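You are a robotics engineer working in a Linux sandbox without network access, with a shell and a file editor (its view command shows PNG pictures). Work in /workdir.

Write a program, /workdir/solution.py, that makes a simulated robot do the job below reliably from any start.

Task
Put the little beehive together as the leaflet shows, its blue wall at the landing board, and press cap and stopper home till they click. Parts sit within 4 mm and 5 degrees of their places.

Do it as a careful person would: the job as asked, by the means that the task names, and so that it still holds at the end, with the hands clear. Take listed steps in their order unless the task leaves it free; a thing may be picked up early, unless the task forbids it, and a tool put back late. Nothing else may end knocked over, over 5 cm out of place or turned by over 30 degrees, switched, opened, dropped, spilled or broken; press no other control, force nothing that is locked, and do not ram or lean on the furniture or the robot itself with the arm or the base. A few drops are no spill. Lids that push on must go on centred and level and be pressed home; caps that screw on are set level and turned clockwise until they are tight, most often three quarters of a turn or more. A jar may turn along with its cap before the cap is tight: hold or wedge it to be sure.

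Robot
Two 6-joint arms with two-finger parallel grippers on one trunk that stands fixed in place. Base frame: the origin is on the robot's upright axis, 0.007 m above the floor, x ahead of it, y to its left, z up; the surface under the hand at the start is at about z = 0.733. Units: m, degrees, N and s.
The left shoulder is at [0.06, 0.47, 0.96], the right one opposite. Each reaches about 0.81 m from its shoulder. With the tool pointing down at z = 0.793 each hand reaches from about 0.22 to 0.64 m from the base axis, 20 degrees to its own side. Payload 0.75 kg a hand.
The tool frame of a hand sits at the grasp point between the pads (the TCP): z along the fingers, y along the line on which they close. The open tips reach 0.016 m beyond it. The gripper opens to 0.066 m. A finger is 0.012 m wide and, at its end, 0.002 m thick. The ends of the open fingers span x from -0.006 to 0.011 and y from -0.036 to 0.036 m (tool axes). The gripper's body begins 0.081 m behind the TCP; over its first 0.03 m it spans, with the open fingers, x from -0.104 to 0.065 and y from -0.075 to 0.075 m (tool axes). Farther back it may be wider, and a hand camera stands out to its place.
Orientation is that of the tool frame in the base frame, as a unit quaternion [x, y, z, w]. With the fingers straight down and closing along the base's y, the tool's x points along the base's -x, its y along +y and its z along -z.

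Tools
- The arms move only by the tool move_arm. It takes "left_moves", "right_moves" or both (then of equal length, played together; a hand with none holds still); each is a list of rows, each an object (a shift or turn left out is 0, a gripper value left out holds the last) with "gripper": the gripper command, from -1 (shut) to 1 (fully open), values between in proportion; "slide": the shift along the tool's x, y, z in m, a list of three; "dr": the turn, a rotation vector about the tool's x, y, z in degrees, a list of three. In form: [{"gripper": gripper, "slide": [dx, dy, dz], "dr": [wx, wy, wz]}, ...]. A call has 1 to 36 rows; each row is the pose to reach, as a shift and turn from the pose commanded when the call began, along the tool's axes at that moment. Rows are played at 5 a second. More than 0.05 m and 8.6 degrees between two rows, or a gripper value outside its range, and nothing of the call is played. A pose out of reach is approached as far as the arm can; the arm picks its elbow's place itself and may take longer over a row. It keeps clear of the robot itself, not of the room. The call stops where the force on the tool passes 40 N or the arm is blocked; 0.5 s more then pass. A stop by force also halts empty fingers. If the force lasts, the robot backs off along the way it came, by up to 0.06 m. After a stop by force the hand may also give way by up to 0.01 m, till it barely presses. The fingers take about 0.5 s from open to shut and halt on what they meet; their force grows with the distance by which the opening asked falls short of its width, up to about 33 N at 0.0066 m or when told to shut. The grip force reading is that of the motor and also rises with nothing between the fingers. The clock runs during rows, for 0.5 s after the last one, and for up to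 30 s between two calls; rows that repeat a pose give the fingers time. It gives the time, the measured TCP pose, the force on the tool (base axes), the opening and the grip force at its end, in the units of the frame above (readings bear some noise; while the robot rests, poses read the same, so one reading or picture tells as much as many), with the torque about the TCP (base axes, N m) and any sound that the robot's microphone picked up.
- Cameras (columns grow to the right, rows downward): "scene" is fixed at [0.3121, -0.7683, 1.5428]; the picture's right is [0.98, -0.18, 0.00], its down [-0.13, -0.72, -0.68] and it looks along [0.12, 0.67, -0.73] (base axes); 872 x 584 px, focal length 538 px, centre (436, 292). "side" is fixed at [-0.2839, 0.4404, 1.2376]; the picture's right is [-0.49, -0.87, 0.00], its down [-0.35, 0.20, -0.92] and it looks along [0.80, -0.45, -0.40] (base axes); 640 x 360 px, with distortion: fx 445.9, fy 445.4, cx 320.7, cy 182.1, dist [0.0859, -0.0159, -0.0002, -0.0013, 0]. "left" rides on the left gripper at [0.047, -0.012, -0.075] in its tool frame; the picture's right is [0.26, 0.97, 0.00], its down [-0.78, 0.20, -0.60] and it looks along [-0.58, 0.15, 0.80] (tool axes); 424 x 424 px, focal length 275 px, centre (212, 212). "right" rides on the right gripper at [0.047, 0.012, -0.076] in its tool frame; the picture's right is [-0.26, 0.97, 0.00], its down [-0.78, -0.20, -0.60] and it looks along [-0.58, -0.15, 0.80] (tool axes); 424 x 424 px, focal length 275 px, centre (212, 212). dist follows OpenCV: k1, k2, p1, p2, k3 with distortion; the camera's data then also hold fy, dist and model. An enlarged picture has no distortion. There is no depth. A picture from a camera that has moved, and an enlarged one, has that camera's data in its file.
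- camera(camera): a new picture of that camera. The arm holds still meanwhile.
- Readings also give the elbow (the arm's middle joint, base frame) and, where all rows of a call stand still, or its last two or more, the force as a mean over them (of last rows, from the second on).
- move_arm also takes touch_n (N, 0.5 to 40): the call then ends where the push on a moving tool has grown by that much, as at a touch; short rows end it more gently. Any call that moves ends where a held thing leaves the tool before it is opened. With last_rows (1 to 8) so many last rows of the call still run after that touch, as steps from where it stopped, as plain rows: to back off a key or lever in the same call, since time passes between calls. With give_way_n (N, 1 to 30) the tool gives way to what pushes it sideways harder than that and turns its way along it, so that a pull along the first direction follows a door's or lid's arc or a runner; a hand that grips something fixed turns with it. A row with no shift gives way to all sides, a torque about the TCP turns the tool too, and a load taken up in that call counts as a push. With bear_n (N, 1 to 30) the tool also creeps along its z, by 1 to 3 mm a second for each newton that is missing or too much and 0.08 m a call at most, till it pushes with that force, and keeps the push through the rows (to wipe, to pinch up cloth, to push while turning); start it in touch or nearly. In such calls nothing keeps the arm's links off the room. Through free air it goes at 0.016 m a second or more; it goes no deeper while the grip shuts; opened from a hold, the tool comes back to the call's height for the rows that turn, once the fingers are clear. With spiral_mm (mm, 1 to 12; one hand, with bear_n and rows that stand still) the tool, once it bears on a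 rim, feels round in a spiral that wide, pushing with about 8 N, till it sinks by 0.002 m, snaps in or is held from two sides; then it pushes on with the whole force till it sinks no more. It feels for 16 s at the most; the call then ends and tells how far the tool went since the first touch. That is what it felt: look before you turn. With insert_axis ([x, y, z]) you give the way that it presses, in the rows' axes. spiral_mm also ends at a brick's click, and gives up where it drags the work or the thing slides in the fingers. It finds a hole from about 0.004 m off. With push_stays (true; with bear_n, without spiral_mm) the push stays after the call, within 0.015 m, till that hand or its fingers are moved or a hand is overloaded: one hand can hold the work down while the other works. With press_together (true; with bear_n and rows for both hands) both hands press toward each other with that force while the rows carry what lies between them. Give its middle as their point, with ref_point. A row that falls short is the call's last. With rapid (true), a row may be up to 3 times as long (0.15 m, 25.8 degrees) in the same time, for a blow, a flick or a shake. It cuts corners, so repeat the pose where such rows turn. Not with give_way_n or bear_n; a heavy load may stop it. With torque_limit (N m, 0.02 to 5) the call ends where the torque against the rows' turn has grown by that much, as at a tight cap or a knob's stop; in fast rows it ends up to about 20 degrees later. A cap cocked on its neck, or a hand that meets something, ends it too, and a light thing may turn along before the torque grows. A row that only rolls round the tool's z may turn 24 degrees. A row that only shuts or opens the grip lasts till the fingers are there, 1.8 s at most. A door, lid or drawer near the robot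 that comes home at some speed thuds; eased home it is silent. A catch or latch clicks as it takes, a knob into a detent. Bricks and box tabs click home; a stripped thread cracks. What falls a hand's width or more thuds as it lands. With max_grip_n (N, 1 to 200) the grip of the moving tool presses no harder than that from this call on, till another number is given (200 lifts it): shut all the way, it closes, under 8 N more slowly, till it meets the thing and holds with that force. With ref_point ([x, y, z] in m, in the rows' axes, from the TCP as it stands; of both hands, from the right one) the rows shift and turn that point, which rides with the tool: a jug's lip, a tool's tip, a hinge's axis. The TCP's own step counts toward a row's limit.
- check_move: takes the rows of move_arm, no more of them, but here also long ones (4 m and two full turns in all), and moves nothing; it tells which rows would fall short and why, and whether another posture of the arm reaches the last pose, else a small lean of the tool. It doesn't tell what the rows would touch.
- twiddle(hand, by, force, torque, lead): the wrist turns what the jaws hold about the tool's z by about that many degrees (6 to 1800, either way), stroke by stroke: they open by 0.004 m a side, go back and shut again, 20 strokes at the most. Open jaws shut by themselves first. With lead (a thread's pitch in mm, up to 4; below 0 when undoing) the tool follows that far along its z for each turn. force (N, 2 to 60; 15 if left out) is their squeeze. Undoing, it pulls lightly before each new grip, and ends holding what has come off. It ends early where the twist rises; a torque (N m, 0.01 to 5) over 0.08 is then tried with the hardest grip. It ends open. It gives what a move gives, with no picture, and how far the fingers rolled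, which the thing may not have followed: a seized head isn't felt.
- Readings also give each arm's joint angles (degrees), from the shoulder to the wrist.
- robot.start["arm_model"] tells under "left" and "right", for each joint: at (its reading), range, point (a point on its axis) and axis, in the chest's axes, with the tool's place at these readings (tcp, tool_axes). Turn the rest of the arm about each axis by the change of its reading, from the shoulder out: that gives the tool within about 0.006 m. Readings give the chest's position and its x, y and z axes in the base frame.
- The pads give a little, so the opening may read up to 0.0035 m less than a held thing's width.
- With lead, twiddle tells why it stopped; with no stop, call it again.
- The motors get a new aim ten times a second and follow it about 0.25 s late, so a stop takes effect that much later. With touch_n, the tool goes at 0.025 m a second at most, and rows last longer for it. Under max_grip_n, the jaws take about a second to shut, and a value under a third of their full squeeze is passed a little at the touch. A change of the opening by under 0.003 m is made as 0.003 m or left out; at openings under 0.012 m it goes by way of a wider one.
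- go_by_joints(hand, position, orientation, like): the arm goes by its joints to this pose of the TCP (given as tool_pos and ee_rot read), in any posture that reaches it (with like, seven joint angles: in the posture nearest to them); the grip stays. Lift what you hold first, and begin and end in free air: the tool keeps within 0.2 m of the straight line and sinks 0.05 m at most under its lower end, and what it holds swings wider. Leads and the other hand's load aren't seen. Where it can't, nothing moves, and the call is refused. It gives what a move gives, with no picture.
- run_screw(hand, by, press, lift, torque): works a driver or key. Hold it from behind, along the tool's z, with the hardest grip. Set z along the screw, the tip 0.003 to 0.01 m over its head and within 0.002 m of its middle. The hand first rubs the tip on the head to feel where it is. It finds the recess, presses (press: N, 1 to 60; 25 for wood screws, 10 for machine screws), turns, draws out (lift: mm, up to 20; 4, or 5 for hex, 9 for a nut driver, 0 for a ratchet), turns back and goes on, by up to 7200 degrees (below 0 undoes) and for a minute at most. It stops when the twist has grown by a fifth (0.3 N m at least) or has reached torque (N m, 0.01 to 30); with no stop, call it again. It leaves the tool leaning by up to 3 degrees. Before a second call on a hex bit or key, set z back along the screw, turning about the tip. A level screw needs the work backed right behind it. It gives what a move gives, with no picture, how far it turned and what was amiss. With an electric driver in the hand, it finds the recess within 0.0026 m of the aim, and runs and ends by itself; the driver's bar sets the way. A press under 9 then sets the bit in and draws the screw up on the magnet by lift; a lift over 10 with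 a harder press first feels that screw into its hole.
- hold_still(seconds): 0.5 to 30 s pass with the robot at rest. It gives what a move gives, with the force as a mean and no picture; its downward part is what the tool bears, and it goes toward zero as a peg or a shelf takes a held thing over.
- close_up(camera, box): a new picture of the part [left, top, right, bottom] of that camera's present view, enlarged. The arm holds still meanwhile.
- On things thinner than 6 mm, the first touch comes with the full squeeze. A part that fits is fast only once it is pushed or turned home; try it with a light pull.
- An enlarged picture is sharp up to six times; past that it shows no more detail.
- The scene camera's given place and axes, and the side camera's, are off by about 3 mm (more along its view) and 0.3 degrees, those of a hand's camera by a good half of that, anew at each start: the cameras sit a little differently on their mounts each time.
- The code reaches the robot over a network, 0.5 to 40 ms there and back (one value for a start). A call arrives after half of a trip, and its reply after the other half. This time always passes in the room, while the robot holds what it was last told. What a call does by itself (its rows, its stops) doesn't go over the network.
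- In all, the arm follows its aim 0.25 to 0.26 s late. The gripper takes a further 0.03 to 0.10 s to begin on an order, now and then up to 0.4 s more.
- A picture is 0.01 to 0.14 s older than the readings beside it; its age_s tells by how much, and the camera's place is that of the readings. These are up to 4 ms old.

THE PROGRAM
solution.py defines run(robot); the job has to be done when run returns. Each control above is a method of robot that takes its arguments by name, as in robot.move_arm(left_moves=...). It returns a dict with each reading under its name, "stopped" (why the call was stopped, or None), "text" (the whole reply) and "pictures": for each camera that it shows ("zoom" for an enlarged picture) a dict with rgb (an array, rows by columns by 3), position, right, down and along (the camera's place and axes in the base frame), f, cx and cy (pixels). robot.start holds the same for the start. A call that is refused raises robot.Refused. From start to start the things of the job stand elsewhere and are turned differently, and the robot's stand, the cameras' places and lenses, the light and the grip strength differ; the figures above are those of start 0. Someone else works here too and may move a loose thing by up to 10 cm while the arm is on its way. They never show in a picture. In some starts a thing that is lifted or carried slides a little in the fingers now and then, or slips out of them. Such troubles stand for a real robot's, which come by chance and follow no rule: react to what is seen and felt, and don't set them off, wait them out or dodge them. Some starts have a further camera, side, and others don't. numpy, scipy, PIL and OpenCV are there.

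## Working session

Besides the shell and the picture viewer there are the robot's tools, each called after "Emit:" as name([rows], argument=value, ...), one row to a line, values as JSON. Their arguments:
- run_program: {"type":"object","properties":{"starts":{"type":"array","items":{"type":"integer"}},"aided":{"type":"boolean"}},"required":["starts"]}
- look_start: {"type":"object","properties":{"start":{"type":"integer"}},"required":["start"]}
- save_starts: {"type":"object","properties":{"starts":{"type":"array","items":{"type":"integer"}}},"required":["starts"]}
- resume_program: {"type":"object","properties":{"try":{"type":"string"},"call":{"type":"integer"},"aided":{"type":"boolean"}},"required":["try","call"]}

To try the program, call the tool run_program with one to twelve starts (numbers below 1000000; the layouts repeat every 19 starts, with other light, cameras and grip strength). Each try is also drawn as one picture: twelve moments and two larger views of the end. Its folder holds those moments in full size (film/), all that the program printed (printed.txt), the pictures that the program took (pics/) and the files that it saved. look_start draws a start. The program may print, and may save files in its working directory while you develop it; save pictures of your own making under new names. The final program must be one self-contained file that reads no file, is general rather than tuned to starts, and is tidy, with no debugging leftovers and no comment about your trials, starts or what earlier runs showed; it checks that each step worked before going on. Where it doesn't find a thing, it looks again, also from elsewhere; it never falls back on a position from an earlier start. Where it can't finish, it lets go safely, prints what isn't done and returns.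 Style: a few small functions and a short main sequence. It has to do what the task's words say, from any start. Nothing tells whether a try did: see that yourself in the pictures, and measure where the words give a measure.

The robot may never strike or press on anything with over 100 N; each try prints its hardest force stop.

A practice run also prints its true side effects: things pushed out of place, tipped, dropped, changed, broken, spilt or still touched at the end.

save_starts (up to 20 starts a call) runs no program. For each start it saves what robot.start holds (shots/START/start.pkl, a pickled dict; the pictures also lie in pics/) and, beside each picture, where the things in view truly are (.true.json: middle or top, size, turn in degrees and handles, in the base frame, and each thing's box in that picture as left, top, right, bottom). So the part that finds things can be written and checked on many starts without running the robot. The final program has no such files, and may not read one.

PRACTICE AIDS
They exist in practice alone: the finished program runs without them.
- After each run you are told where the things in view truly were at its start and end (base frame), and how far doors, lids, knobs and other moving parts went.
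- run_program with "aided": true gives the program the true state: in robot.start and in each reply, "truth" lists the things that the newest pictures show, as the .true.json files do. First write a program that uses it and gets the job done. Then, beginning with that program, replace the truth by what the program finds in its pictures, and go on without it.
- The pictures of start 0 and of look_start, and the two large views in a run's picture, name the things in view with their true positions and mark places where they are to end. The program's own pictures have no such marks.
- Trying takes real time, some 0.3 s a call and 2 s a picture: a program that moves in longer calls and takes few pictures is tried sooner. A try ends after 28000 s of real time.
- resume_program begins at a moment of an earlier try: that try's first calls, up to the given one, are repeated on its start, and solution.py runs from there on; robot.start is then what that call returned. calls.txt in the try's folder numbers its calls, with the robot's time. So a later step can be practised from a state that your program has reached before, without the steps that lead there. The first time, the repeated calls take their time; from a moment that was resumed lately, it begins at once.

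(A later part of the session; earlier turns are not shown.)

```bash
cd /workdir && cat src/i_grasps.py src/d_kinematics.py
```

```text
# ---------------------------------------------------------------- choosing grasps

LIFT, HOVER = 24, 12
HAND_OVER_COST = 3.0
CLOSING = {"x": [turn("z", 90)], "y": [np.eye(4)], "z": [turn("x", 90)], "round": [turn("z", a) for a in range(0, 180, 30)]}


class Grasps:
    """All the ways to pinch a shape: tool poses in its frame, with the widths between the fingers."""

    def __init__(self, name):
        options = [(shift(*point) @ axes, turn("y", tilt) @ turn("z", flip) @ shift(*-PINCH), width, price)
                   for pinches, price in ((PINCHES, 0), (SHALLOW_PINCHES, 4))
                   for axis, width, points in pinches.get(name, ()) for point in points for axes in CLOSING[axis]
                   for tilt in range(0, 360, 15) for flip in (0, 180)]
        at, tool, width, price = map(np.array, zip(*options))
        self.model = Body(name, SHAPES[name], np.eye(4))
        free = self.fits(at @ tool, width)
        self.at, self.tool, self.width, self.price = at[free], tool[free], width[free], price[free]
        self.T = self.at @ self.tool

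    def fits(self, tools, widths):
        return room(placed(tools, hand_balls(widths + 4)), [self.model]) > 0.4 * MM

    def askew(self, degrees):
        """The same grasps with the fingers leaning against the faces that they pinch."""
        tools = self.tool.copy()
        tools[:, 1, 3] -= 6 * MM * tools[:, 2, 2] * np.sin(degrees * DEG)
        return self.at @ turn("x", degrees) @ tools

    @functools.cache
    def spans(self, degrees):
        """The widths that leaning fingers have to get round; infinite where they would reach too deep."""
        spans = np.full(len(self.T), np.inf)
        for extra in range(15, -1, -3):
            spans = np.where(self.fits(self.askew(degrees), self.width + extra), self.width + extra, spans)
        return np.where((self.width > 0) | (degrees == 0), spans, np.inf)

    def beside(self, hold, width):
        """The cost of each grasp as a second one, while another hand has this hold."""
        coarse = np.r_[0, 1, 5, 8, 11, 13:22, 22, 23, 27, 30, 33, 35:len(hand_balls(0))]
        if not hasattr(self, "balls"):
            self.balls = placed(self.T, hand_balls(self.width + 12)[:, coarse]).astype(np.float32)
        gap = room_between(placed(hold, hand_balls(width + 12)[coarse]).astype(np.float32), self.balls) / MM
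        facing = np.maximum(-self.T[:, :3, 2] @ hold[:3, 2], 0)
        return np.where(gap > 6, (np.maximum(18 - gap, 0) / 9) ** 2 + 2 * facing ** 2 + self.price, np.inf)

    def slippage_cost(self, hold):
        """The cost of a hold for having crept away from the places that are good to pinch."""
        away = np.linalg.norm(self.at[:, :3, 3] - apply(hold, PINCH * MM), axis=1).min() / MM
        return min(0.5 * max(away - 3, 0) ** 2, 12)

    def pairs(self):
        return np.array([self.beside(T, width) for T, width in zip(self.T, self.width)])


grasps_of = functools.cache(Grasps)


def twist_cost(part, holds, tools):
    """How hard its weight twists a part between the fingers."""
    lever = (inv(holds) @ np.r_[part.shape.centre, 1])[..., :3] - PINCH * MM
    torque = np.cross(lever, tools[..., 2, :3]) * HEFT.get(part.name, 0.15)
    return ((torque / [0.12, 0.05, 0.12]) ** 2).sum(-1)


def miss_cost(part):
    """The cost of each grasp for being like one that has failed on this part."""
    holds = grasps_of(part.name).T
    return sum(5 * np.exp(-(((holds - miss) * [1.5, 1.5, 1.5, 40]) ** 2).sum((1, 2))) for miss in part.misses)


def nearness_cost(balls, bodies):
    """The cost of each set of balls for coming near the bodies."""
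    spare = room(balls * [1, 1, 1, 1.1], bodies, 8 * MM) / MM
    return np.where(spare > -1.5, ((8 - spare) / 4.5) ** 2, np.inf)


def tightness(bench, arm, part, tools, gaps, lifted=False):
    """The cost of stacks of tool poses (way point, grasp): for strain, and for coming near other things."""
    q = backward(arm.shoulder, tools)
    cost = strain(q).max(0) + np.where(np.ptp(q, axis=0).max(1) < 80 * DEG, 0, np.inf)
    k = np.nonzero(np.isfinite(cost))[0]
    if len(k):
        cost[k] += burden(arm.shoulder, q[:, k], lifted * HEFT.get(part.name, 0)).max(0)
        hands = hand_balls(gaps[k])
        balls = np.array([arm_balls(arm.shoulder, postures[k], hands) for postures in q])
        cost[k] += (nearness_cost(balls, bench.obstacles(part)) + np.interp(bench.overhang(balls), (0.02, 0.1), (0, 2))).max(0)
    return cost


def leans(part):
    """By how much the fingers may lean against the faces that they pinch, each with its cost."""
    if racked(part):  # a wall that is cocked in its pocket would lift the rack along
        return [(degrees, (degrees / 10) ** 2) for degrees in sorted(range(-21, 22, 3), key=abs) if abs(lean_of(part) + degrees) < 10.5]
    most = 35 if part.name in ("wall rack", "roof") else 10 if part.T[2, 2] > 0.99 else 25
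    return [(degrees, (degrees / 8) ** 2) for degrees in sorted(range(-most, most + 1, 5), key=abs)]


def pick_costs(bench, arm, part, lift=LIFT, options=None):
    """For each grasp the cost of taking the part with it, and by how much the fingers have to lean."""
    grasps = grasps_of(part.name)
    cost, lean = np.full(len(grasps.T), np.inf), np.zeros(len(grasps.T))
    for degrees, price in options or leans(part):
        k = np.nonzero((cost > price + 2) & (grasps.spans(degrees) < 60))[0]
        tools = part.T @ grasps.askew(degrees)[k]
        way = np.array([tools, tools @ shift(z=-20), tools @ shift(z=-50), shift(z=lift) @ tools])
        new = tightness(bench, arm, part, way, grasps.spans(degrees)[k] + 8, lift > 0) + price
        new += twist_cost(part, grasps.T[k], tools) * (lift > 0) + 0.5 * (1 + tools[:, 2, 2])
        lean[k], cost[k] = np.where(new < cost[k], degrees, lean[k]), np.minimum(new, cost[k])
    return cost + grasps.price + miss_cost(part), lean


def least_pick_cost(bench, part):
    return min(pick_costs(bench, arm, part)[0].min() for arm in bench.arms)


def face_arms(bench, part):
    """Takes a round part that is hard to get at as turned the way that suits its grasps best."""
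    if PINCHES[part.name][0][0] == "round" and not part.base and least_pick_cost(bench, part) > 3:
        found = []
        for part.T in [part.T @ turn("z", degrees) for degrees in range(0, 90, 6)]:
            found.append((least_pick_cost(bench, part), part.T))
        part.T = min(found, key=first)[1]


def slant_cost(part, holds, seat):
    """How ill these holds suit pushing the part straight down into its seat."""
    tools = seat @ holds
    aside = (tools @ np.r_[PINCH * MM, 1])[:, :2] - apply(seat, part.shape.middle)[:2]
    blind = ("slide" in part.name) & ((holds @ np.r_[LENS * MM, 1])[:, 1] > -20 * MM)  # the wall would hide the rails
    return 6 * (1 + tools[:, 2, 2]) + (aside ** 2).sum(1) / (25 * MM) ** 2 + twist_cost(part, holds, tools) + 7 * blind


def place_costs(bench, arm, part, place, holds, widths):
    """For each hold the cost of setting the part in its place, and the best of the place's equal seats."""
    costs = []
    for seat in place.poses():
        tools = shift(z=place.drop) @ seat @ holds
        cost = slant_cost(part, holds, seat) * (1 if place.base else 0.2)
        k = np.nonzero(cost < 12)[0]
        rise = place.entry - place.drop
        way = np.array([tools, tools @ shift(z=-30), shift(z=rise / 2) @ tools, shift(z=rise + HOVER) @ tools,
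                        shift(z=place.entry + HOVER) @ seat @ place.stand_off @ holds])
        cost[cost >= 12] = np.inf
        cost[k] += tightness(bench, arm, part, way[:, k], widths[k] + 5, True)
        costs.append(cost)
    return np.min(costs, 0), np.argmin(costs, 0)


def onward_costs(bench, part, place, hand_overs):
    """For each arm and grasp the cost of getting the part to its place with at most so many hand-overs."""
    grasps = grasps_of(part.name)
    direct = {arm: place_costs(bench, arm, part, place, grasps.T, grasps.width)[0] for arm in bench.arms}
    costs = direct
    for _ in range(hand_overs):
        costs = {arm: np.minimum(direct[arm], HAND_OVER_COST + (grasps.pairs + costs[bench.other(arm)]).min(1))
                 for arm in bench.arms}
    return costs


@functools.cache
def meeting_poses():
    """Poses of a tool between the shoulders, high over the table."""
    return np.array([pose(position) @ turn("z", yaw) @ turn("y", 180 - tilt) @ turn("z", roll - yaw)
                     for position in grid((0.33, 0.42, 0.5), (-0.1, 0, 0.1), (0.98, 1.08)) for tilt in (0, 22, 45, 68, 90)
                     for yaw in range(0, 360, 30 if tilt else 360) for roll in range(0, 360, 30)])


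def plan_meeting(bench, giver, onward):
    """The taker's best grasp for a hand-over, with the pose at which the giver holds the part out."""
    part, taker = giver.held, bench.other(giver)
    grasps, best = grasps_of(part.name), (np.inf, None, None)
    giving = strain(backward(giver.shoulder, meeting_poses())) + twist_cost(part, giver.hold, meeting_poses())
    middles = meeting_poses() @ inv(giver.hold) @ np.r_[part.shape.middle, 1]
    giving += np.interp(bench.mat_room()[cells(middles)], (0, 80), (2.5, 0)) + 3 * np.maximum(middles[:, 2] - 0.9, 0)
    tools, giving = meeting_poses()[giving < 6], giving[giving < 6]
    costs = grasps.beside(giver.hold, giver.gap) + onward + miss_cost(part)
    for k in np.argsort(costs)[:40]:
        if costs[k] + 0.5 >= best[0]:
            break
        takes = tools @ inv(giver.hold) @ grasps.T[k]
        q = backward(taker.shoulder, np.array([takes, takes @ shift(z=-55)]))
        total = costs[k] + giving + strain(q).max(0) + twist_cost(part, grasps.T[k], takes)
        total += 0.3 * strain(backward(giver.shoulder, tools @ shift(z=-45))) + 99 * (np.ptp(q, axis=0).max(1) > 1)
        few = np.argsort(total)[:12]
        a = giver.balls(backward(giver.shoulder, tools[few]))
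        b = taker.balls(q[0, few], grasps.width[k])
        free = (room(np.hstack([a, b]), bench.obstacles()) > 0.03) & (room_between(a[:, -12:], b[:, -12:]) > 0.03)
        for j in few[free][:1]:
            best = min(best, (total[j], k, tools[j]), key=first)
    if best[0] > 90:
        part.misses.append(giver.hold)
        raise Trouble(f"the {part.name} cannot be passed to the other hand")
    return best[1:]


class Place:
    """Where a part goes: one of several equal seats, on the hive's floor or on the table.

    Heights over the seat (mm): at entry the part reaches the hive, at mouth the fit gets close, at drop it is let go.
    """

    def __init__(self, name, seats, entry, mouth=0, drop=0, clicks=False):
        self.name, self.seats, self.entry, self.mouth, self.drop, self.clicks = name, seats, entry, mouth, drop, clicks
        slide = "slide" in name  # a slide comes down well clear of its wall, and then with its foot along it
        self.stand_off, self.lean = shift(y=-14 * slide), shift(y=0.6 * slide) @ turn("x", 1.5 * slide)
        self.base, self.part = None, None  # the floor that it is on, and the part that has been set in it
        corners = SHAPES[name].corners
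        self.feet = corners[np.abs(corners[:, 2] / MM - (76.4 if name in ("feeder", "frame") else 0)) < 1]

    def poses(self):
        return [seat if self.base is None else self.base.T @ seat for seat in self.seats]

    def holds(self, part):
        """Whether the part sits in one of the seats; a round one may be turned any way, and the slab is loose in its feeder."""
        axes, slack = slice(2 if len(self.seats) > 2 else 0, 3), (9 if self.name == "slab" else 3.8) * MM
        return any(np.linalg.norm(apply(seat, part.shape.middle) - part.middle) < slack
                   and (apply(part.T, self.feet) - apply(seat, self.feet))[:, 2].max() < 1.1 * slack
                   and np.linalg.norm((seat - part.T)[:3, axes], axis=0).max() < 4.8 * DEG for seat in self.poses())


def ways(count, seat):
    return [seat @ turn("z", 360 * k / count) for k in range(count)]


FRONT, BACK = shift(0, -63, 30), shift(0, 63, 30) @ turn("z", 180)
LEAFLET = [
    Place("white wall", [BACK], 105, 105), Place("blue wall", [FRONT], 105, 105),
    *(Place("end wall", ways(2, shift(x, 0, 30) @ turn("z", 90)), 105, 105) for x in (-101, 101)),
    Place("yellow slide", [FRONT @ shift(y=-5.5)], 48, 48, drop=28),
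    Place("green slide", [BACK @ shift(y=-5.5)], 55, 55, drop=35),
    Place("feeder", ways(2, shift(70, 0, 40.4)), 95, 18.6),
    Place("slab", ways(2, shift(70, 0, 43.4)), 82, 82, drop=18),
    *(Place("frame", ways(2, shift(x, 0, 40.4)), 95, 18.6) for x in (-70, 35, -35, 0)),
    Place("crown board", [shift(0, 0, 125.4)], 10, 10),
    Place("cage", ways(12, shift(-17.5, 0, 78.6)), 52, 52),
    Place("stopper", ways(12, shift(70, 0, 125.4)), 4.7, 4.7, clicks=True),
    Place("cap", ways(12, shift(-17.5, 0, 141)), 8, 8, clicks=True),
    Place("roof", ways(2, shift(0, 0, 122.5)), 32.5, 12.5),
]
# ---------------------------------------------------------------- kinematics

UPPER_ARM, FOREARM, HAND_LENGTH, CRANK = 0.3059, 0.3, 0.1998, 11.31 * DEG
LIMITS = np.array([[-175, -104, 11.31, -175, -105, -175], [175, 70, 178, 175, 126, 175]]) * DEG
STIFFNESS = np.array([75, 265, 230, 45, 50, 15])  # N m per radian


def about(axis, angles):
    """A stack of rotations about one axis."""
    i, j = {"y": (2, 0), "z": (0, 1)}[axis]
    R = np.broadcast_to(np.eye(3), np.shape(angles) + (3, 3)).copy()
    R[..., i, i] = R[..., j, j] = np.cos(angles)
    R[..., j, i] = np.sin(angles)
    R[..., i, j] = -R[..., j, i]
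    return R


def forward(shoulder, q):
    """Tool poses, elbows and wrists for a stack of joint angles."""
    q = np.moveaxis(np.asarray(q), -1, 0)
    waist = about("z", q[0])
    elbow = shoulder + UPPER_ARM * (waist @ about("y", q[1] + CRANK))[..., 2]
    forearm = waist @ about("y", q[1] + q[2])
    wrist = elbow + FOREARM * forearm[..., 2]
    T = np.broadcast_to(np.eye(4), q.shape[1:] + (4, 4)).copy()
    T[..., :3, :3] = forearm @ about("z", q[3]) @ about("y", q[4]) @ about("z", q[5])
    T[..., :3, 3] = wrist + HAND_LENGTH * T[..., :3, 2]
    return T, elbow, wrist


def backward(shoulder, T):
    """Joint angles, elbow up, for a stack of tool poses; an elbow at its limit means out of reach."""
    w = T[..., :3, 3] - HAND_LENGTH * T[..., :3, 2] - shoulder
    span = (w * w).sum(-1)
    bend = np.arccos(np.clip((span - UPPER_ARM ** 2 - FOREARM ** 2) / (2 * UPPER_ARM * FOREARM), -1, 1))
    q0 = np.arctan2(w[..., 1], w[..., 0])
    q1 = (np.arctan2(np.hypot(w[..., 0], w[..., 1]), w[..., 2]) - CRANK
          - np.arctan2(FOREARM * np.sin(bend), UPPER_ARM + FOREARM * np.cos(bend)))
    R = np.swapaxes(about("z", q0) @ about("y", q1 + bend + CRANK), -1, -2) @ T[..., :3, :3]
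    return np.stack([q0, q1, bend + CRANK, np.arctan2(R[..., 1, 2], R[..., 0, 2]),
                     np.arccos(np.clip(R[..., 2, 2], -1, 1)), np.arctan2(R[..., 2, 1], -R[..., 2, 0])], -1)


def jacobian(shoulder, q):
    T = forward(shoulder, np.vstack([q, q + 1e-5 * np.eye(6)]))[0]
    return np.array([offset(T[0], moved) for moved in T[1:]]).T / 1e-5


def strain(q):
    """How awkward postures are; infinite for those that the arm cannot or should not take."""
    d = q / DEG
    allowed = (((q > LIMITS[0] + 3 * DEG) & (q < LIMITS[1] - 3 * DEG)).all(-1) & (d[..., 1] > -20) & (d[..., 2] > 29)
               & (d[..., 2] < 162) & (d[..., 4] > 15) & (np.abs(d[..., 3]) < 135) & (np.abs(d[..., 0]) < 110))
    cost = ((np.maximum(55 - d[..., 2], 0) / 20) ** 2 + (np.maximum(35 - d[..., 4], 0) / 15) ** 2
            + (np.maximum(d[..., 1] - 60, 0) / 6) ** 2 + (np.maximum(d[..., 4] - 112, 0) / 8) ** 2
            + (np.maximum(np.abs(d[..., 5]) - 155, 0) / 12) ** 2 + (d[..., 3] / 200) ** 2 + (d[..., 5] / 400) ** 2)
    return np.where(allowed, cost, np.inf)


def shoulder_torque(shoulder, q, weight):
    """What the shoulder bears (N m) at these postures with a weight in the hand."""
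    T, elbow, wrist = forward(shoulder, q)
    return np.linalg.norm((np.stack([elbow, wrist, T[..., :3, 3]], -2) - shoulder)[..., :2], axis=-1) @ [10, 8, 4 + weight]


def burden(shoulder, q, weight):
    """How hard it is to raise the arm from these postures with a weight in the hand."""
    return np.interp(shoulder_torque(shoulder, q, weight), (11.3, 11.8, 12.05, 13), (0, 1.5, 10, 40)) * (weight > 2)


# ---------------------------------------------------------------- the robot's own shape (millimetres)

def finger_tip(sign, half_gap, paint):
    sections = ((16.5, (-1.9, 8.0), (0, 1.3)), (-27.5, (-17.6, 16.8), (4.3, 21.1)))
    return Solid([(x, sign * (half_gap + y), z) for z, xs, ys in sections for x in xs for y in ys], paint)


def finger_root(sign, half_gap):
    sections = ((-27, (-18, 17), (4, 21.5)), (-45, (-24, 28), (5, 25)), (-72, (-20, 22), (5, 25)))
    return Solid([(x, sign * (half_gap + y), z) for z, xs, ys in sections for x in xs for y in ys], "robot")


OPEN_FINGERS = Shape([part for s in (-1, 1) for part in (finger_tip(s, 33, "black"), finger_root(s, 33))])
FINGERS = {s: Shape([finger_tip(s, 0, "robot"), finger_root(s, 0)]) for s in (-1, 1)}
PALM = Shape([box(18, 76, (-100, -73), "robot"), box((-38, 22), 40, (-225, -100), "robot"),
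              box((18, 65), 22, (-95, -70), "robot"), box((-114, -38), 25, (-135, -90), "robot")])
LINK = Shape([box(30, 30, (-30, 330), "robot")])
PINCH, LENS = np.array([3.0, 0.0, 15.0]), np.array([47.0, 0.0, -75.0])
FINGER_BALLS = np.array([(x, y, z, r) for z, r, y, xs in (
    (15, 1.5, 0.9, (-0.5, 6.5)), (10, 2, 2.4, (-2, 7)), (4, 3, 4.1, (-3.5, 2, 7.5)), (-3, 4, 6, (-5, 1.5, 8)),
    (-11, 6, 8.2, (-6, 1, 8)), (-21, 8, 11, (-8, 8)), (-33, 11, 13.5, (-10, 10)), (-47, 13, 15, (-14, 0, 16)),
    (-64, 14, 15, (-9, 9))) for x in xs])
PALM_BALLS = np.array([(0, y, -87, 24) for y in range(-63, 64, 21)] + [
    (32, 0, -86, 22), (52, -11, -82, 18), (52, 11, -82, 18), (-10, 0, -120, 42), (-8, 0, -160, 48), (0, 0, -200, 52),
    (-55, 0, -118, 24), (-82, -8, -114, 27), (-82, 8, -114, 27), (-97, -8, -108, 26), (-97, 8, -108, 26)])


def hand_balls(gap):
    """Balls (x, y, z, radius) that cover the hand, in the tool frame, for one finger gap or for each of many."""
    finger = FINGER_BALLS + np.multiply.outer(gap, [[0, 0.5, 0, 0]])
    palm = np.broadcast_to(PALM_BALLS, np.shape(gap) + PALM_BALLS.shape)
    return np.concatenate([finger, finger * [1, -1, 1, 1], palm], -2) * MM


def placed(T, balls):
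    """Balls carried to each of a stack of poses."""
    centres = balls[..., :3] @ np.swapaxes(T[..., :3, :3], -1, -2) + T[..., None, :3, 3]
    return np.concatenate([centres, np.broadcast_to(balls[..., 3:], centres.shape[:-1] + (1,))], -1)


def arm_balls(shoulder, q, hand):
    """Balls that cover the whole arm, for a stack of postures."""
    T, elbow, wrist = forward(shoulder, q)
    share = np.linspace(0, 0.85, 6)[:, None]
    links = np.concatenate([elbow[:, None] + share * (end - elbow)[:, None] for end in (wrist, shoulder)], 1)
    return np.concatenate([placed(T, hand), np.concatenate([links, np.full_like(links[..., :1], 0.045)], -1)], 1)


def room(balls, bodies, enough=0.05):
    """For each set of balls, the least distance to the bodies."""
    flat = balls.reshape(-1, 4).T.copy()
    least = np.full(flat.shape[1], enough)
    for body in bodies:
        shape = body.shape
        local = body.T[:3, :3].T @ (flat[:3] - body.middle[:, None])
        near = np.nonzero((np.abs(local) - (shape.high - shape.middle)[:, None]).max(0) < flat[3] + enough)[0]
        local, radius, best = local.take(near, 1), flat[3, near], least[near]
        for middle, half in shape.blocks if len(near) else ():
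            d = np.abs(local - (middle - shape.middle)[:, None]) - half[:, None]
            best = np.minimum(best, np.sqrt((np.maximum(d, 0) ** 2).sum(0)) + np.minimum(d.max(0), 0) - radius)
        least[near] = best
    return least.reshape(balls.shape[:-1]).min(-1)


def room_between(a, b):
    """The least distance between sets of balls."""
    p, q = a[..., :3], b[..., :3]
    square = (p * p).sum(-1)[..., :, None] + (q * q).sum(-1)[..., None, :] - 2 * p @ np.swapaxes(q, -1, -2)
    return (np.sqrt(np.abs(square)) - a[..., :, None, 3] - b[..., None, :, 3]).min((-1, -2))
```

```bash
cd /workdir && cat src/e_arm.py src/f_bench.py src/g_ways.py
```

```text
# ---------------------------------------------------------------- one arm

class Friction:
    """A joint rests anywhere in a band about its command; this keeps track of the bands' middles and half widths."""

    HALF = np.array([0.1, 0.8, 0.3, 0.2, 0.2, 0.2]) * DEG
    DRIFT = np.array([[0.08, 0.2, 0.25, 0.15, 0.2, 0.1], [0.01, 0.07, 0.04, 0.02, 0.02, 0.02]]).T * DEG

    def __init__(self):
        self.bands = np.c_[np.zeros(6), self.HALF]
        self.covariance = np.eye(2) * np.c_[np.full(6, DEG), self.HALF / 2][:, None] ** 2

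    def lag(self, sense, torque):
        """How far the joints trail their commands, when they turn forward (1), back (-1) or are to rest (0).

        The shoulder's band sinks and widens with the torque on it.
        """
        sag = 0.157 * (torque - 4) - 0.069 * (torque - 7) * sense[1]
        return self.bands[:, 0] - sense * self.bands[:, 1] + np.eye(6)[1] * sag * DEG

    def learn(self, sense, miss, went):
        self.covariance += np.eye(2) * self.DRIFT[:, None] ** 2 * (0.02 + np.abs(went[:5]).max() / (30 * DEG))
        stuck = sense * went < 0.06 * DEG
        miss = np.clip(miss, -1.5 * DEG, 1.5 * DEG) - stuck * sense * self.HALF / 8
        for j in np.nonzero(sense)[0]:
            row = np.array([1, -sense[j]])
            gain = self.covariance[j] @ row / (row @ self.covariance[j] @ row + (0.08 * DEG) ** 2)
            self.bands[j] += gain * miss[j]
            self.covariance[j] -= np.outer(gain, row @ self.covariance[j]) * (not stuck[j])
        self.bands[:, 1] = np.clip(self.bands[:, 1], 0, 2.5 * self.HALF)


def last_command(poses, text):
    """Where the command has got to on its way through some poses, by what the robot tells of a row that fell short."""
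    if not (short := re.search(r"\(row (\d+):.*?short by ([\d.]+) m and ([\d.]+) degrees", text)):
        return poses[-1]
    goal, before, missing = poses[int(short[1])], poses[int(short[1]) - 1], np.array([float(short[2]) / MM, float(short[3])])
    return min(line(goal, before, 0.5, 0.1), key=lambda T: np.abs(missing - apart(T, goal)).sum())


class Arm:
    """Moves one hand to true poses, allowing for joint friction and for the errors of the readings."""

    LOCAL = np.r_[[0.6 * MM] * 3, [0.2 * DEG] * 3] ** 2
    PRIOR = np.r_[np.array([0.5, 0.8, 0.8, 1.5, 1.5, 1.2, 0.4, 0.4, 0.4, 0.4, 0.7, 0.3, 0.3, 0.3, 0.15, 0.15]) * DEG,
                  [8 * MM] * 3, [0.6 * MM] * 3] ** 2

    def __init__(self, robot, side):
        start = robot.start
        self.robot, self.side = robot, side
        self.origin = start["chest position"] + np.array(start["arm_model"][side]["point"][1]) @ start["chest axes"]
        self.errors, self.covariance = np.zeros(28), np.diag(np.r_[self.LOCAL, self.PRIOR])
        self.friction, self.short = Friction(), np.zeros(6)  # by how much the joints last fell short while in touch
        self.held, self.hold = None, None  # the part in the hand, and the tool's pose in that part's frame
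        self.clicked = self.thudded = self.shut = False
        self.note(start)
        self.aim = self.read
        view = View(start["pictures"][side])
        fit([view], [Body("fingers", OPEN_FINGERS, self.read)], [Play([view], spread(2, 0.2))], limits=(18, 9, 4), spacing=3)
        self.view, self.mount = view, inv(self.read) @ view.T

    @property
    def shoulder(self):
        return self.origin + self.errors[22:25]

    @property
    def load(self):
        return HEFT.get(self.held.name, 0) if self.held else 0

    @property
    def lens(self):
        self.view.T = self.T @ self.mount
        return self.view

    def note(self, reply):
        self.read = pose(reply[self.side + "_tool_pos"], Rotation.from_quat(reply[self.side + "_ee_rot"]).as_matrix())
        self.q = backward(self.origin, self.read)
        self.gap = reply[self.side + "_finger_gap"] / MM
        self.force = np.array(reply[self.side + "_wrist_force"])
        self.T, self.moved = nudged(self.read, self.effects(self.q) @ self.errors), True
        if self.held:
            self.held.T = self.T @ inv(self.hold)

    def listen(self, reply):
        self.clicked |= "snap" in reply["text"] or "click" in reply["text"]
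        self.thudded |= "thud" in reply["text"]

    def effects(self, q):
        """How each kind of error moves the tool: a local one, joint zeros and gains, base and tool."""
        T, J = forward(self.shoulder, q)[0], jacobian(self.shoulder, q)
        lean = np.vstack([np.cross(np.eye(3), T[:3, 3] - self.shoulder).T, np.eye(3)])
        tool = np.kron(np.eye(2), T[:3, :3])
        return np.hstack([np.eye(6), J, J * (q - [0, 0.5, 1.2, 0, 1.2, 0]), lean[:, :2], tool[:, 3:5],
                          np.eye(6)[:, :3], tool[:, :3]])

    def play(self, riders):
        """The play of the hand's pose, for the views and bodies that ride on it."""
        self.covariance[:6, :6] += np.diag(self.LOCAL) / 2
        A = self.effects(self.q)
        return Play(riders, np.linalg.cholesky(A @ self.covariance @ A.T), self.T[:3, 3])

    def learn(self, play):
        """Takes in where the pictures have put that play."""
        A, before = self.effects(self.q), play.basis @ play.basis.T
        gain = self.covariance @ A.T @ inv(before)
        self.errors += gain @ (offset(self.read, nudged(self.T, play.basis @ play.amount)) - A @ self.errors)
        self.covariance -= gain @ (before - play.doubt) @ gain.T
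        self.T, self.moved = nudged(self.read, A @ self.errors), False

    def joints_for(self, T):
        """The joint readings at which the hand truly has this pose."""
        q = backward(self.shoulder, T)
        for _ in range(2):
            q = backward(self.origin, nudged(T, -self.effects(q) @ self.errors))
        return q

    def send(self, aims, gap=None):
        """Plays commanded poses and sets the finger gap near their end."""
        for done in range(0, len(aims), 36):
            chunk = np.array(aims[done:done + 36])
            rows = [{"slide": D[:3, 3].tolist(), "dr": (rotvec(D[:3, :3]) / DEG).tolist()} for D in inv(self.aim) @ chunk]
            if gap is not None and done + 36 >= len(aims):
                rows[-3:][0]["gripper"] = float(np.clip(gap / 33 - 1, -1, 1))
                self.shut = gap == 0
            reply = self.robot.move_arm(**{self.side + "_moves": rows})
            self.note(reply)
            self.listen(reply)
            self.aim = self.read if reply["stopped"] else last_command([self.aim, *chunk], reply["text"])
            if reply["stopped"] or np.greater(apart(self.aim, chunk[-1]), (8, 2)).any():
                raise Trouble(reply["stopped"] or f"the {self.side} hand falls short")

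    def follow(self, postures, gap=None, free=True):
        """Goes through joint postures, each joint led by the lag that its friction causes."""
        before, mark, sense, aims, ordered = self.q, self.q, np.zeros(6), [self.aim], backward(self.origin, self.aim)
        for q in postures:
            moves = np.abs(q - mark) > 0.01 * DEG
            sense, mark = np.where(moves, np.sign(q - mark), sense), np.where(moves, q, mark)
            lag = self.friction.lag(sense, shoulder_torque(self.origin, q, self.load))
            last, ordered = ordered, np.clip(q - lag, LIMITS[0] + DEG, LIMITS[1])
            rows = int(abs(np.log(ordered[2] / last[2])) / 0.08) + 1  # a stretched elbow that bends fast reads as a blow
            for T in forward(self.origin, np.linspace(last, ordered, rows + 1)[1:])[0]:
                aims += line(aims[-1], T, 48, 8.3)
        if apart(*aims[-2:])[0] < 2:  # the motors pass over so small a step unless the hand rolls as well
            aims.insert(-1, aims[-1] @ turn("z", -0.55 * (sense[5] or 1)))
        self.send(aims[1:], gap)
        keep = np.exp(-np.abs(self.q - before).max() / (40 * DEG))
        self.errors[:6] *= keep
        self.covariance[:6] *= keep
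        self.covariance[:, :6] *= keep
        self.covariance[:6, :6] += np.diag(self.LOCAL) * (1 - keep ** 2)
        self.short = np.clip(postures[-1] - self.q, -DEG, DEG) * (not free)
        if free and np.linalg.norm(self.force) > 20 and apart(self.read, forward(self.origin, postures[-1])[0])[0] > 20:
            raise Trouble(f"the {self.side} hand has met something")
        if free:
            self.friction.learn(sense, self.q - ordered - lag, self.q - before)

    def glide(self, T, step=15, gap=None, free=True):
        """Moves in a straight line, by so many millimetres a row."""
        self.follow([self.joints_for(P) for P in line(self.T, T, step, 5)], gap, free)

    def lever(self, q):
        """How the finger tips move with each joint."""
        J = jacobian(self.shoulder, q)
        return J[:3] + np.cross(J[3:].T, forward(self.shoulder, q)[0][:3, :3] @ PINCH * MM).T

    def haul(self, tools, force, lead=0):
        """Goes through tool poses with the joints led so far that the finger tips push with a force, and eases off.

        Gives by how much the joints still fell short.
        """
        postures = [self.joints_for(T) for a, b in zip([self.T, *tools], tools) for T in line(a, b, 6, 3)]
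        postures += postures[-1:] * max(5 - len(postures), 1)
        self.follow([q + min((k + 1) / 4, 1) * (lead + force @ self.lever(q) / STIFFNESS) for k, q in enumerate(postures)], free=False)
        log('   hauled', force, 'read', self.force, 'gap', self.gap, 'short', offset(self.T, tools[-1]) * SC)
        short = postures[-1] - self.q
        self.ease()
        return short

    def ease(self):
        """Stops pressing on what the hand touches."""
        self.follow([self.q], free=False)

    def settle(self, T, points, slack, tries=12, free=True):
        """Creeps up on a pose till these points of the tool frame lie within the slack (mm, base axes)."""
        slack, goal = np.broadcast_to(slack, 3) * MM, apply(T, points)
        for attempt in range(tries + 1):
            now = apply(self.T, points)
            miss = (goal - now) / slack
            if np.linalg.norm(miss, axis=1).max() < 1 + 0.08 * attempt or attempt == tries:
                break
            J = jacobian(self.shoulder, self.q)
            rows = np.vstack([(J[:3] + np.cross(J[3:].T, p - self.T[:3, 3]).T) / slack[:, None] for p in now])
            rows = np.vstack([rows / np.sqrt(len(now)), J[3:] / (0.6 * DEG)])
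            want = np.r_[miss.ravel() / np.sqrt(len(now)), offset(self.T, T)[3:] / (0.6 * DEG)]
            self.follow([self.q + self.short + self.fewest_joints(rows, want)], free=free)
        return np.linalg.norm(miss, axis=1).max()

    def fewest_joints(self, rows, want):
        """The joint step that best meets rows @ step = want, given that each joint that moves scatters."""
        best, scatter = (np.inf, None), (rows ** 2).sum(0) * (0.05 * DEG) ** 2
        for used in map(np.array, list(itertools.product((False, True), repeat=6))[1:]):
            A, step = rows[:, used], np.zeros(6)
            step[used] = np.linalg.solve(A.T @ A + np.eye(used.sum()) / (6 * DEG) ** 2, A.T @ want)
            cost = ((rows @ step - want) ** 2).sum() + scatter[used].sum()
            best = min(best, (cost, step), key=first)
        return best[1]

    def grip(self, gap):
        self.send([self.aim] * 2, gap)

    def bodies(self):
        """The arm as solids that hide things from the cameras."""
        _, elbow, wrist = forward(self.shoulder, self.q)
        waist = about("z", self.q[0])
        return [*(Body("finger", FINGERS[s], self.T @ shift(y=s * self.gap / 2)) for s in (-1, 1)),
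                Body("palm", PALM, self.T),
                Body("forearm", LINK, pose(elbow, waist @ about("y", self.q[1] + self.q[2]))),
                Body("upper arm", LINK, pose(self.shoulder, waist @ about("y", self.q[1] + CRANK)))]

    def balls(self, postures=None, gap=None):
        """Balls that cover the arm and its load."""
        hand = hand_balls(self.gap if gap is None else gap)
        if self.held:
            hand = np.vstack([hand, placed(inv(self.hold), self.held.shape.balls)])
        return arm_balls(self.shoulder, backward(self.shoulder, self.T[None]) if postures is None else postures, hand)
# ---------------------------------------------------------------- what stands where

TRUNK = Body("trunk", Shape([box((-220, 183), 625, (768, 835), "robot")]), np.eye(4))
TABLE = Shape([box((0, 1200), 1200, (-150, 0), "mat")])

CELL = 4 * MM
GROUND = np.moveaxis(np.mgrid[0:300, -250:250, 0:1][..., 0], 0, -1) * CELL


def cells(points):
    """The rows and columns of points on the map of the table."""
    index = np.rint((points[..., :2] - GROUND[0, 0, :2]) / CELL).astype(np.int32)
    return tuple(np.moveaxis(np.clip(index, 0, np.array(GROUND.shape[:2], np.int32) - 1), -1, 0))


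def footprint(shape, poses):
    """A map of what the shape covers at any of these poses."""
    covered = np.zeros(GROUND.shape[:2], np.uint8)
    for T in poses:
        cv2.fillConvexPoly(covered, cv2.convexHull(np.column_stack(cells(apply(T, shape.corners))[::-1])), 1)
    return covered > 0


def distances(covered):
    """A map of the distance to the covered cells in millimetres, negative within them."""
    away = lambda area: cv2.distanceTransform(np.uint8(~area), cv2.DIST_L2, 5).clip(0, 999) * CELL / MM
    return away(covered) - away(~covered)


def outline(shape, T):
    """Points of a shape's frame, as balls of no size, round what it covers of the table in this attitude."""
    points = apply(T, shape.corners)
    corners = points[cv2.convexHull(np.float32(points[:, :2]), returnPoints=False)[:, 0]]
    sides = [np.linspace(a, b, int(np.linalg.norm(b - a) / (15 * MM)) + 2)[1:] for a, b in zip(corners, np.roll(corners, 1, 0))]
    return np.float32(np.pad(apply(inv(T), np.vstack(sides)), ((0, 0), (0, 1))))


def pooled(supports):
    shares, counts = np.transpose(list(supports))
    return shares @ counts / max(counts.sum(), 1), counts.sum()


def astray(support):
    """Whether pictures that should show a body fail to."""
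    share, count = support
    return count > 30 and share < np.interp(count, (30, 200), (0.09, 0.19))


def racked(body):
    """Whether this is a wall in its rack, where it may lean either way."""
    return isinstance(body.base, Body) and body.base.name == "wall rack"


def leaning(wall, degrees):
    """The pose of a wall that leans so far in its pocket of the rack."""
    seat = min((wall.base.T @ T for _, T in STOCK["wall rack"]), key=lambda T: apart(T, wall.T)[0])
    return seat @ shift(z=7) @ turn("x", degrees) @ shift(z=-7)


def lean_of(wall):
    return rotvec((inv(leaning(wall, 0)) @ wall.T)[:3, :3])[0] / DEG


class Bench:
    """The robot, its cameras and all that is known of the things on the table."""

    def __init__(self, robot):
        self.robot, self.side = robot, "scene"
        self.arms = [Arm(robot, "left"), Arm(robot, "right")]
        self.lens = View(robot.start["pictures"]["scene"])
        self.table, self.level_doubt = Body("table", TABLE, shift(z=740)), 7
        self.bodies, self.lost, self.random = [], [], np.random.default_rng(0)
        self.urgency = 1  # how much it is worth to draw things nearer
        self.mat, self.rim = np.zeros(GROUND.shape[:2], bool), np.zeros((1, 2), np.int32)
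        self.beyond = distances(~self.mat)

    def named(self, name):
        return [body for body in self.bodies if body.name == name]

    @property
    def floor(self):
        if not self.named("floor"):
            raise Trouble("the hive's floor is not to be seen")
        return self.named("floor")[0]

    def other(self, arm):
        return self.arms[arm is self.arms[0]]

    def resting(self, *left_out):
        return [body for body in self.bodies if body.base not in self.arms and body not in left_out]

    def loose(self):
        """The parts that lie by themselves on the table."""
        return [body for body in self.bodies if not body.base and body.name not in STANDS]

    def obstacles(self, *left_out):
        return [TRUNK, self.table, *self.resting(*left_out)]

    def group(self, base):
        return [base, *(body for body in self.bodies if body.base is base)]

    def lose(self, body):
        """Forgets where a body is, with all that it bears."""
        body.base = None
        self.lost.append(self.group(body))
        self.bodies = [other for other in self.bodies if other not in self.lost[-1]]

    def shoot(self, owner, points=None):
        """A new picture by an arm's camera or by the fixed one, enlarged to the points if any are given."""
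        lens = owner.lens
        if points is None:
            reply = self.robot.camera(camera=owner.side)
        else:
            pixels = np.clip(lens.project(points)[0], 0, lens.size)
            half = lens.size / 2 * np.clip(((np.ptp(pixels, axis=0) + 30) / lens.size).max(), 0.17, 0.95)
            middle = np.clip((pixels.min(0) + pixels.max(0)) / 2, half, lens.size - half)
            reply = self.robot.close_up(camera=owner.side, box=[int(round(v)) for v in (*(middle - half), *(middle + half))])
        for arm in self.arms:
            arm.listen(reply)
        return View(reply["pictures"][owner.side if points is None else "zoom"], lens, self.limbs())

    def leeway(self, body, scale=1.0):
        """The play of a body on what bears it."""
        if body.base in self.arms:
            hand = body.base.T
            return Play([body], spread((2, 0.7, 2), (3, 3, 1), hand) * scale, apply(hand, PINCH * MM))
        if body.base:
            lean = 0.7 if body.base.name == "floor" else 2
            return Play([body], spread(0.7, (lean, lean, 0.7)) * scale, body.T[:3, 3])
        if body.T[2, 2] < 0.99:
            return Play([body], spread((2, 2, 1), 2) * scale, body.middle)
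        return Play(self.group(body), spread((1.2, 1.2, 0.4 / np.sqrt(scale)), (0, 0, 0.06 / body.shape.radius)) * scale)

    def limbs(self):
        return [TRUNK, *(limb for arm in self.arms for limb in arm.bodies())]

    def glance(self, owner):
        """A wide view, its camera set right by the known things in it."""
        view = self.shoot(owner)
        if owner is not self:
            play = owner.play([view, *self.group(owner)[1:]])
            fit([view], self.resting(), [play], self.group(owner)[1:], (70, 36, 14, 6))
            owner.learn(play)
        return view

    def chart(self, view):
        """Notes where a view shows the bare mat."""
        pixels, depth = view.project(GROUND + self.table.T[:3, 3])
        bare = (view.paints(pixels)[..., 0] > 0.3) & view.shows(pixels) & (depth > 0.1)
        self.mat |= cv2.medianBlur(np.uint8(bare), 7) > 0
        patches = cv2.findContours(np.uint8(self.mat), cv2.RETR_EXTERNAL, cv2.CHAIN_APPROX_SIMPLE)[0]
        self.rim = cv2.convexHull(max(patches, key=cv2.contourArea, default=self.rim))
        corners = np.vstack([self.rim[:, 0], np.column_stack(cells(TRUNK.corners)[::-1])])
        self.beyond = distances(cv2.fillConvexPoly(np.zeros_like(self.mat, np.uint8), cv2.convexHull(corners), 1) > 0)

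    def overhang(self, balls):
        """How far each set of balls sticks out beyond the table and the trunk, where the room's walls may be."""
        return (self.beyond[cells(balls)] * MM + balls[..., 3]).max(-1, initial=0)

    def mat_room(self):
        """A map of the distance to where the table ends, or to where something stands that is no part of the job."""
        reach = cv2.getStructuringElement(cv2.MORPH_ELLIPSE, (35, 35))
        return distances(cv2.morphologyEx(np.uint8(self.mat), cv2.MORPH_CLOSE, reach) == 0)

    def on_table(self, point):
        in_trunk = (np.abs(point) < TRUNK.shape.high - 35 * MM)[:2].all()
        return cv2.pointPolygonTest(self.rim, np.float32(cells(point)[::-1]), True) * CELL > -35 * MM and not in_trunk

    def cameras_on(self, points):
        """The cameras that have a free sight of some of these points."""
        points = np.vstack([points, (points + points.mean(0)) / 2, points.mean(0)])
        for owner in (*self.arms, self):
            pixels, depth = owner.lens.project(points)
            if (owner.lens.shows(pixels) & (depth < trace(owner.lens, pixels, self.limbs())[0])).mean() > 0.15:
                yield owner

    def refit(self, views, shown, guesses, scale, seats=()):
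        """Fits some bodies as one, from each guessed pose of the first and snugly in each seat; gives the best fit's merit and play."""
        part, hidden, found = shown[0], [body for body in self.bodies if body not in shown], []
        for T, leeway, favour in [*((T, scale, 1) for T in guesses), *((T, 0.7, 1.08) for T in seats)]:
            move(self.group(part), T)
            play = self.leeway(part, leeway)
            share, count = pooled(fit(views, shown, [play], hidden, (int(40 * leeway), int(min(20 * leeway + 10, 30)), 12)).values())
            found.append((favour * share * count / (count + 20), part.T, play))
        merit, T, play = max(found, key=first)
        move(self.group(part), T)
        return merit, play

    def refit_lean(self, views, wall, *guesses):
        self.refit(views, [wall], [*guesses, *(leaning(wall, degrees) for degrees in (-8, 0, 8))], 1)

    def refit_rack(self, views, group, guesses, scale, _):
        """Fits the wall rack by its base first, and again as a whole; in between, each wall finds its own lean."""
        before, found = [body.T for body in group], []
        for shown in (group[:1], group):
            self.refit(views, shown, guesses, 2.3 * scale)
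            for wall in group[1:]:
                self.refit_lean(views, wall)
                wall.T = leaning(wall, lean_of(wall))
            found.append((*self.refit(views, group, [group[0].T], 2.3 * scale), [body.T for body in group]))
            arrange(group, before)
        merit, play, poses = max(found, key=first)
        arrange(group, poses)
        return merit, play

    def look(self, part, points=None, scale=1.0, guesses=(), seats=()):
        """Sets hands and bodies right by new pictures, enlarged on the part or the points; gives their support."""
        points = part.corners if points is None else points
        hidden = lambda shown: [body for body in self.bodies if body not in shown]
        views, plays, still = [], {}, self.resting()
        for owner in self.cameras_on(points):
            new = [self.shoot(owner, points)]
            if owner is self:
                plays[owner] = Play(new, spread(2, 0.15), points.mean(0))
            else:
                new = [self.shoot(owner)] + new if owner.moved else new
                plays[owner] = owner.play(new + self.group(owner)[1:])
            fit(new[:1], still, [plays[owner]], hidden(still), (16, 6))
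            views += new
        if not views:
            return {body: (0.0, 0) for body in self.bodies}
        grounds = [self.leeway(body) for body in still if not body.base and body is not part]
        firm = [body for body in still if not racked(body)]
        fit(views, firm, grounds, hidden(firm), (8,), 9)
        refit = self.refit_rack if part.name == "wall rack" and scale > 2 else self.refit
        own = refit(views, self.group(part), guesses or [part.T], scale, seats)[1]
        support = fit(views, self.bodies, [own, *plays.values(), *grounds], limits=(8,))
        for wall in filter(racked, still):
            if support[wall][0] < 0.28 and support[wall][1] > 60:
                self.refit_lean(views, wall, *[wall.T] * (wall is part))
        support = fit(views, self.bodies, [own, *plays.values(), *grounds], limits=(5,))
        for arm in self.arms:
            if arm in plays:
                arm.learn(plays[arm])
            if arm.held:
                arm.hold = inv(arm.held.T) @ arm.T
        return {body: pooled(map(support.get, self.group(body))) for body in support}
# ---------------------------------------------------------------- ways through free air

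def joint_way(arm, start, end):
    """Postures from one to another, a row apart, easing in and out."""
    T = forward(arm.shoulder, np.linspace(start, end, 7))[0]
    rows = int(6 * max(max(mm / 28, degrees / 5.5) for mm, degrees in map(apart, T, T[1:]))) + 2
    share = np.cumsum(np.minimum(np.minimum(np.arange(rows), np.arange(rows)[::-1]) + 1, 3))
    return start + np.outer(share / share[-1], end - start)


def clearance(bench, arm, postures, gap=None, left_out=()):
    """The room that an arm and its load have at each posture."""
    balls = arm.balls(postures, gap)
    return np.minimum(room(balls, bench.obstacles(*left_out)), room_between(balls, bench.other(arm).balls()))


def detours(random):
    """Ways to leave a tool pose: up or back at first, then at random."""
    for up, back in ((0, 0), (50, 0), (0, 60), (120, 0), (80, 80), (-60, 0)):
        yield 0, lambda T: shift(z=up) @ T @ shift(z=-back)
    for _ in range(250):
        twist = spread(45, 14) @ random.normal(size=6) * random.uniform(0.2, 1.5)
        yield random.random(), lambda T: shift(z=25) @ nudged(T, twist) @ shift(z=-15)


def free_way(arm, start, end, clear, random):
    """Postures that link two others by clear stretches, grown from both ends."""
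    outs, ins = [[start]], [[end]]
    for share, leave in detours(random):
        for ways, opposite in ((outs, ins), (ins, outs)):
            way = ways[int(share * len(ways))]
            q = backward(arm.shoulder, leave(forward(arm.shoulder, way[-1])[0]))
            if not np.allclose(q, way[-1]):
                if not (np.isfinite(strain(q)) and clear(way[-1], q)):
                    continue
                ways.append(way := [*way, q])
            for rest in sorted(opposite, key=lambda other: np.abs(other[-1] - q).sum())[:4]:
                if clear(q, rest[-1]):
                    whole = way + rest[::-1] if ways is outs else rest + way[::-1]
                    for k in range(len(whole) - 2, 0, -1):
                        if clear(whole[k - 1], whole[k + 1]):
                            del whole[k]
                    return whole[1:]
    raise Trouble(f"the {arm.side} arm has no free way")


def wend(bench, arm, T, gap=None):
    """Takes a hand to a pose by a way that keeps clear of everything."""
    start, end = backward(arm.shoulder, np.array([arm.T, T]))
    at_ends = np.r_[clearance(bench, arm, start[None]), clearance(bench, arm, end[None])]
    overhang = bench.overhang(arm.balls(np.array([start, end]))).max() + 25 * MM
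    load = lambda *postures: burden(arm.shoulder, postures, arm.load).max()

    def clear(a, b):
        postures = np.linspace(a, b, 2 * len(joint_way(arm, a, b)))
        if bench.overhang(arm.balls(postures)).max() > overhang or load(*postures) > load(start, end) + 1:
            return False
        gone = np.linalg.norm(forward(arm.shoulder, postures)[0][:, None, :3, 3] - [arm.T[:3, 3], T[:3, 3]], axis=2)
        return (clearance(bench, arm, postures) > np.minimum((at_ends - 3 * MM + 0.06 * gone).min(1), 22 * MM)).all()

    stations = [arm.q, *(arm.joints_for(forward(arm.shoulder, q)[0]) for q in free_way(arm, start, end, clear, bench.random))]
    arm.follow(np.vstack([joint_way(arm, a, b) for a, b in zip(stations, stations[1:])]), gap)


def park(bench, arm, *coming):
    """Folds an arm out of the other's way and of its coming postures; the camera faces the table, and a load stays over it."""
    other, outward = bench.other(arm), np.sign(arm.shoulder[1])
    posture = np.array([-22, 12, 72, 0, 85, 0] if arm.held else [-66 * outward, -13, 103, 0, 72, 0])
    postures = (posture + outward * np.outer((0, 18, 36, 55), np.eye(6)[0])) * DEG
    spare = room_between(arm.balls(postures), other.balls(np.array([other.q, *coming])).reshape(-1, 4))
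    posture = postures[np.argmax(np.minimum(spare, 40 * MM))]
    if np.abs(arm.q - posture).max() > 10 * DEG:
        wend(bench, arm, forward(arm.shoulder, posture)[0])


def travel(bench, arm, T, gap=None):
    """Takes a hand to a pose; the other arm, if idle, makes room for it to work there."""
    other, coming = bench.other(arm), backward(arm.shoulder, np.array([T, T @ shift(z=50), shift(z=50) @ T, shift(z=100) @ T]))
    if not other.held and room_between(arm.balls(coming), other.balls()).min() < 30 * MM:
        park(bench, other, *coming)
    wend(bench, arm, T, gap)
```

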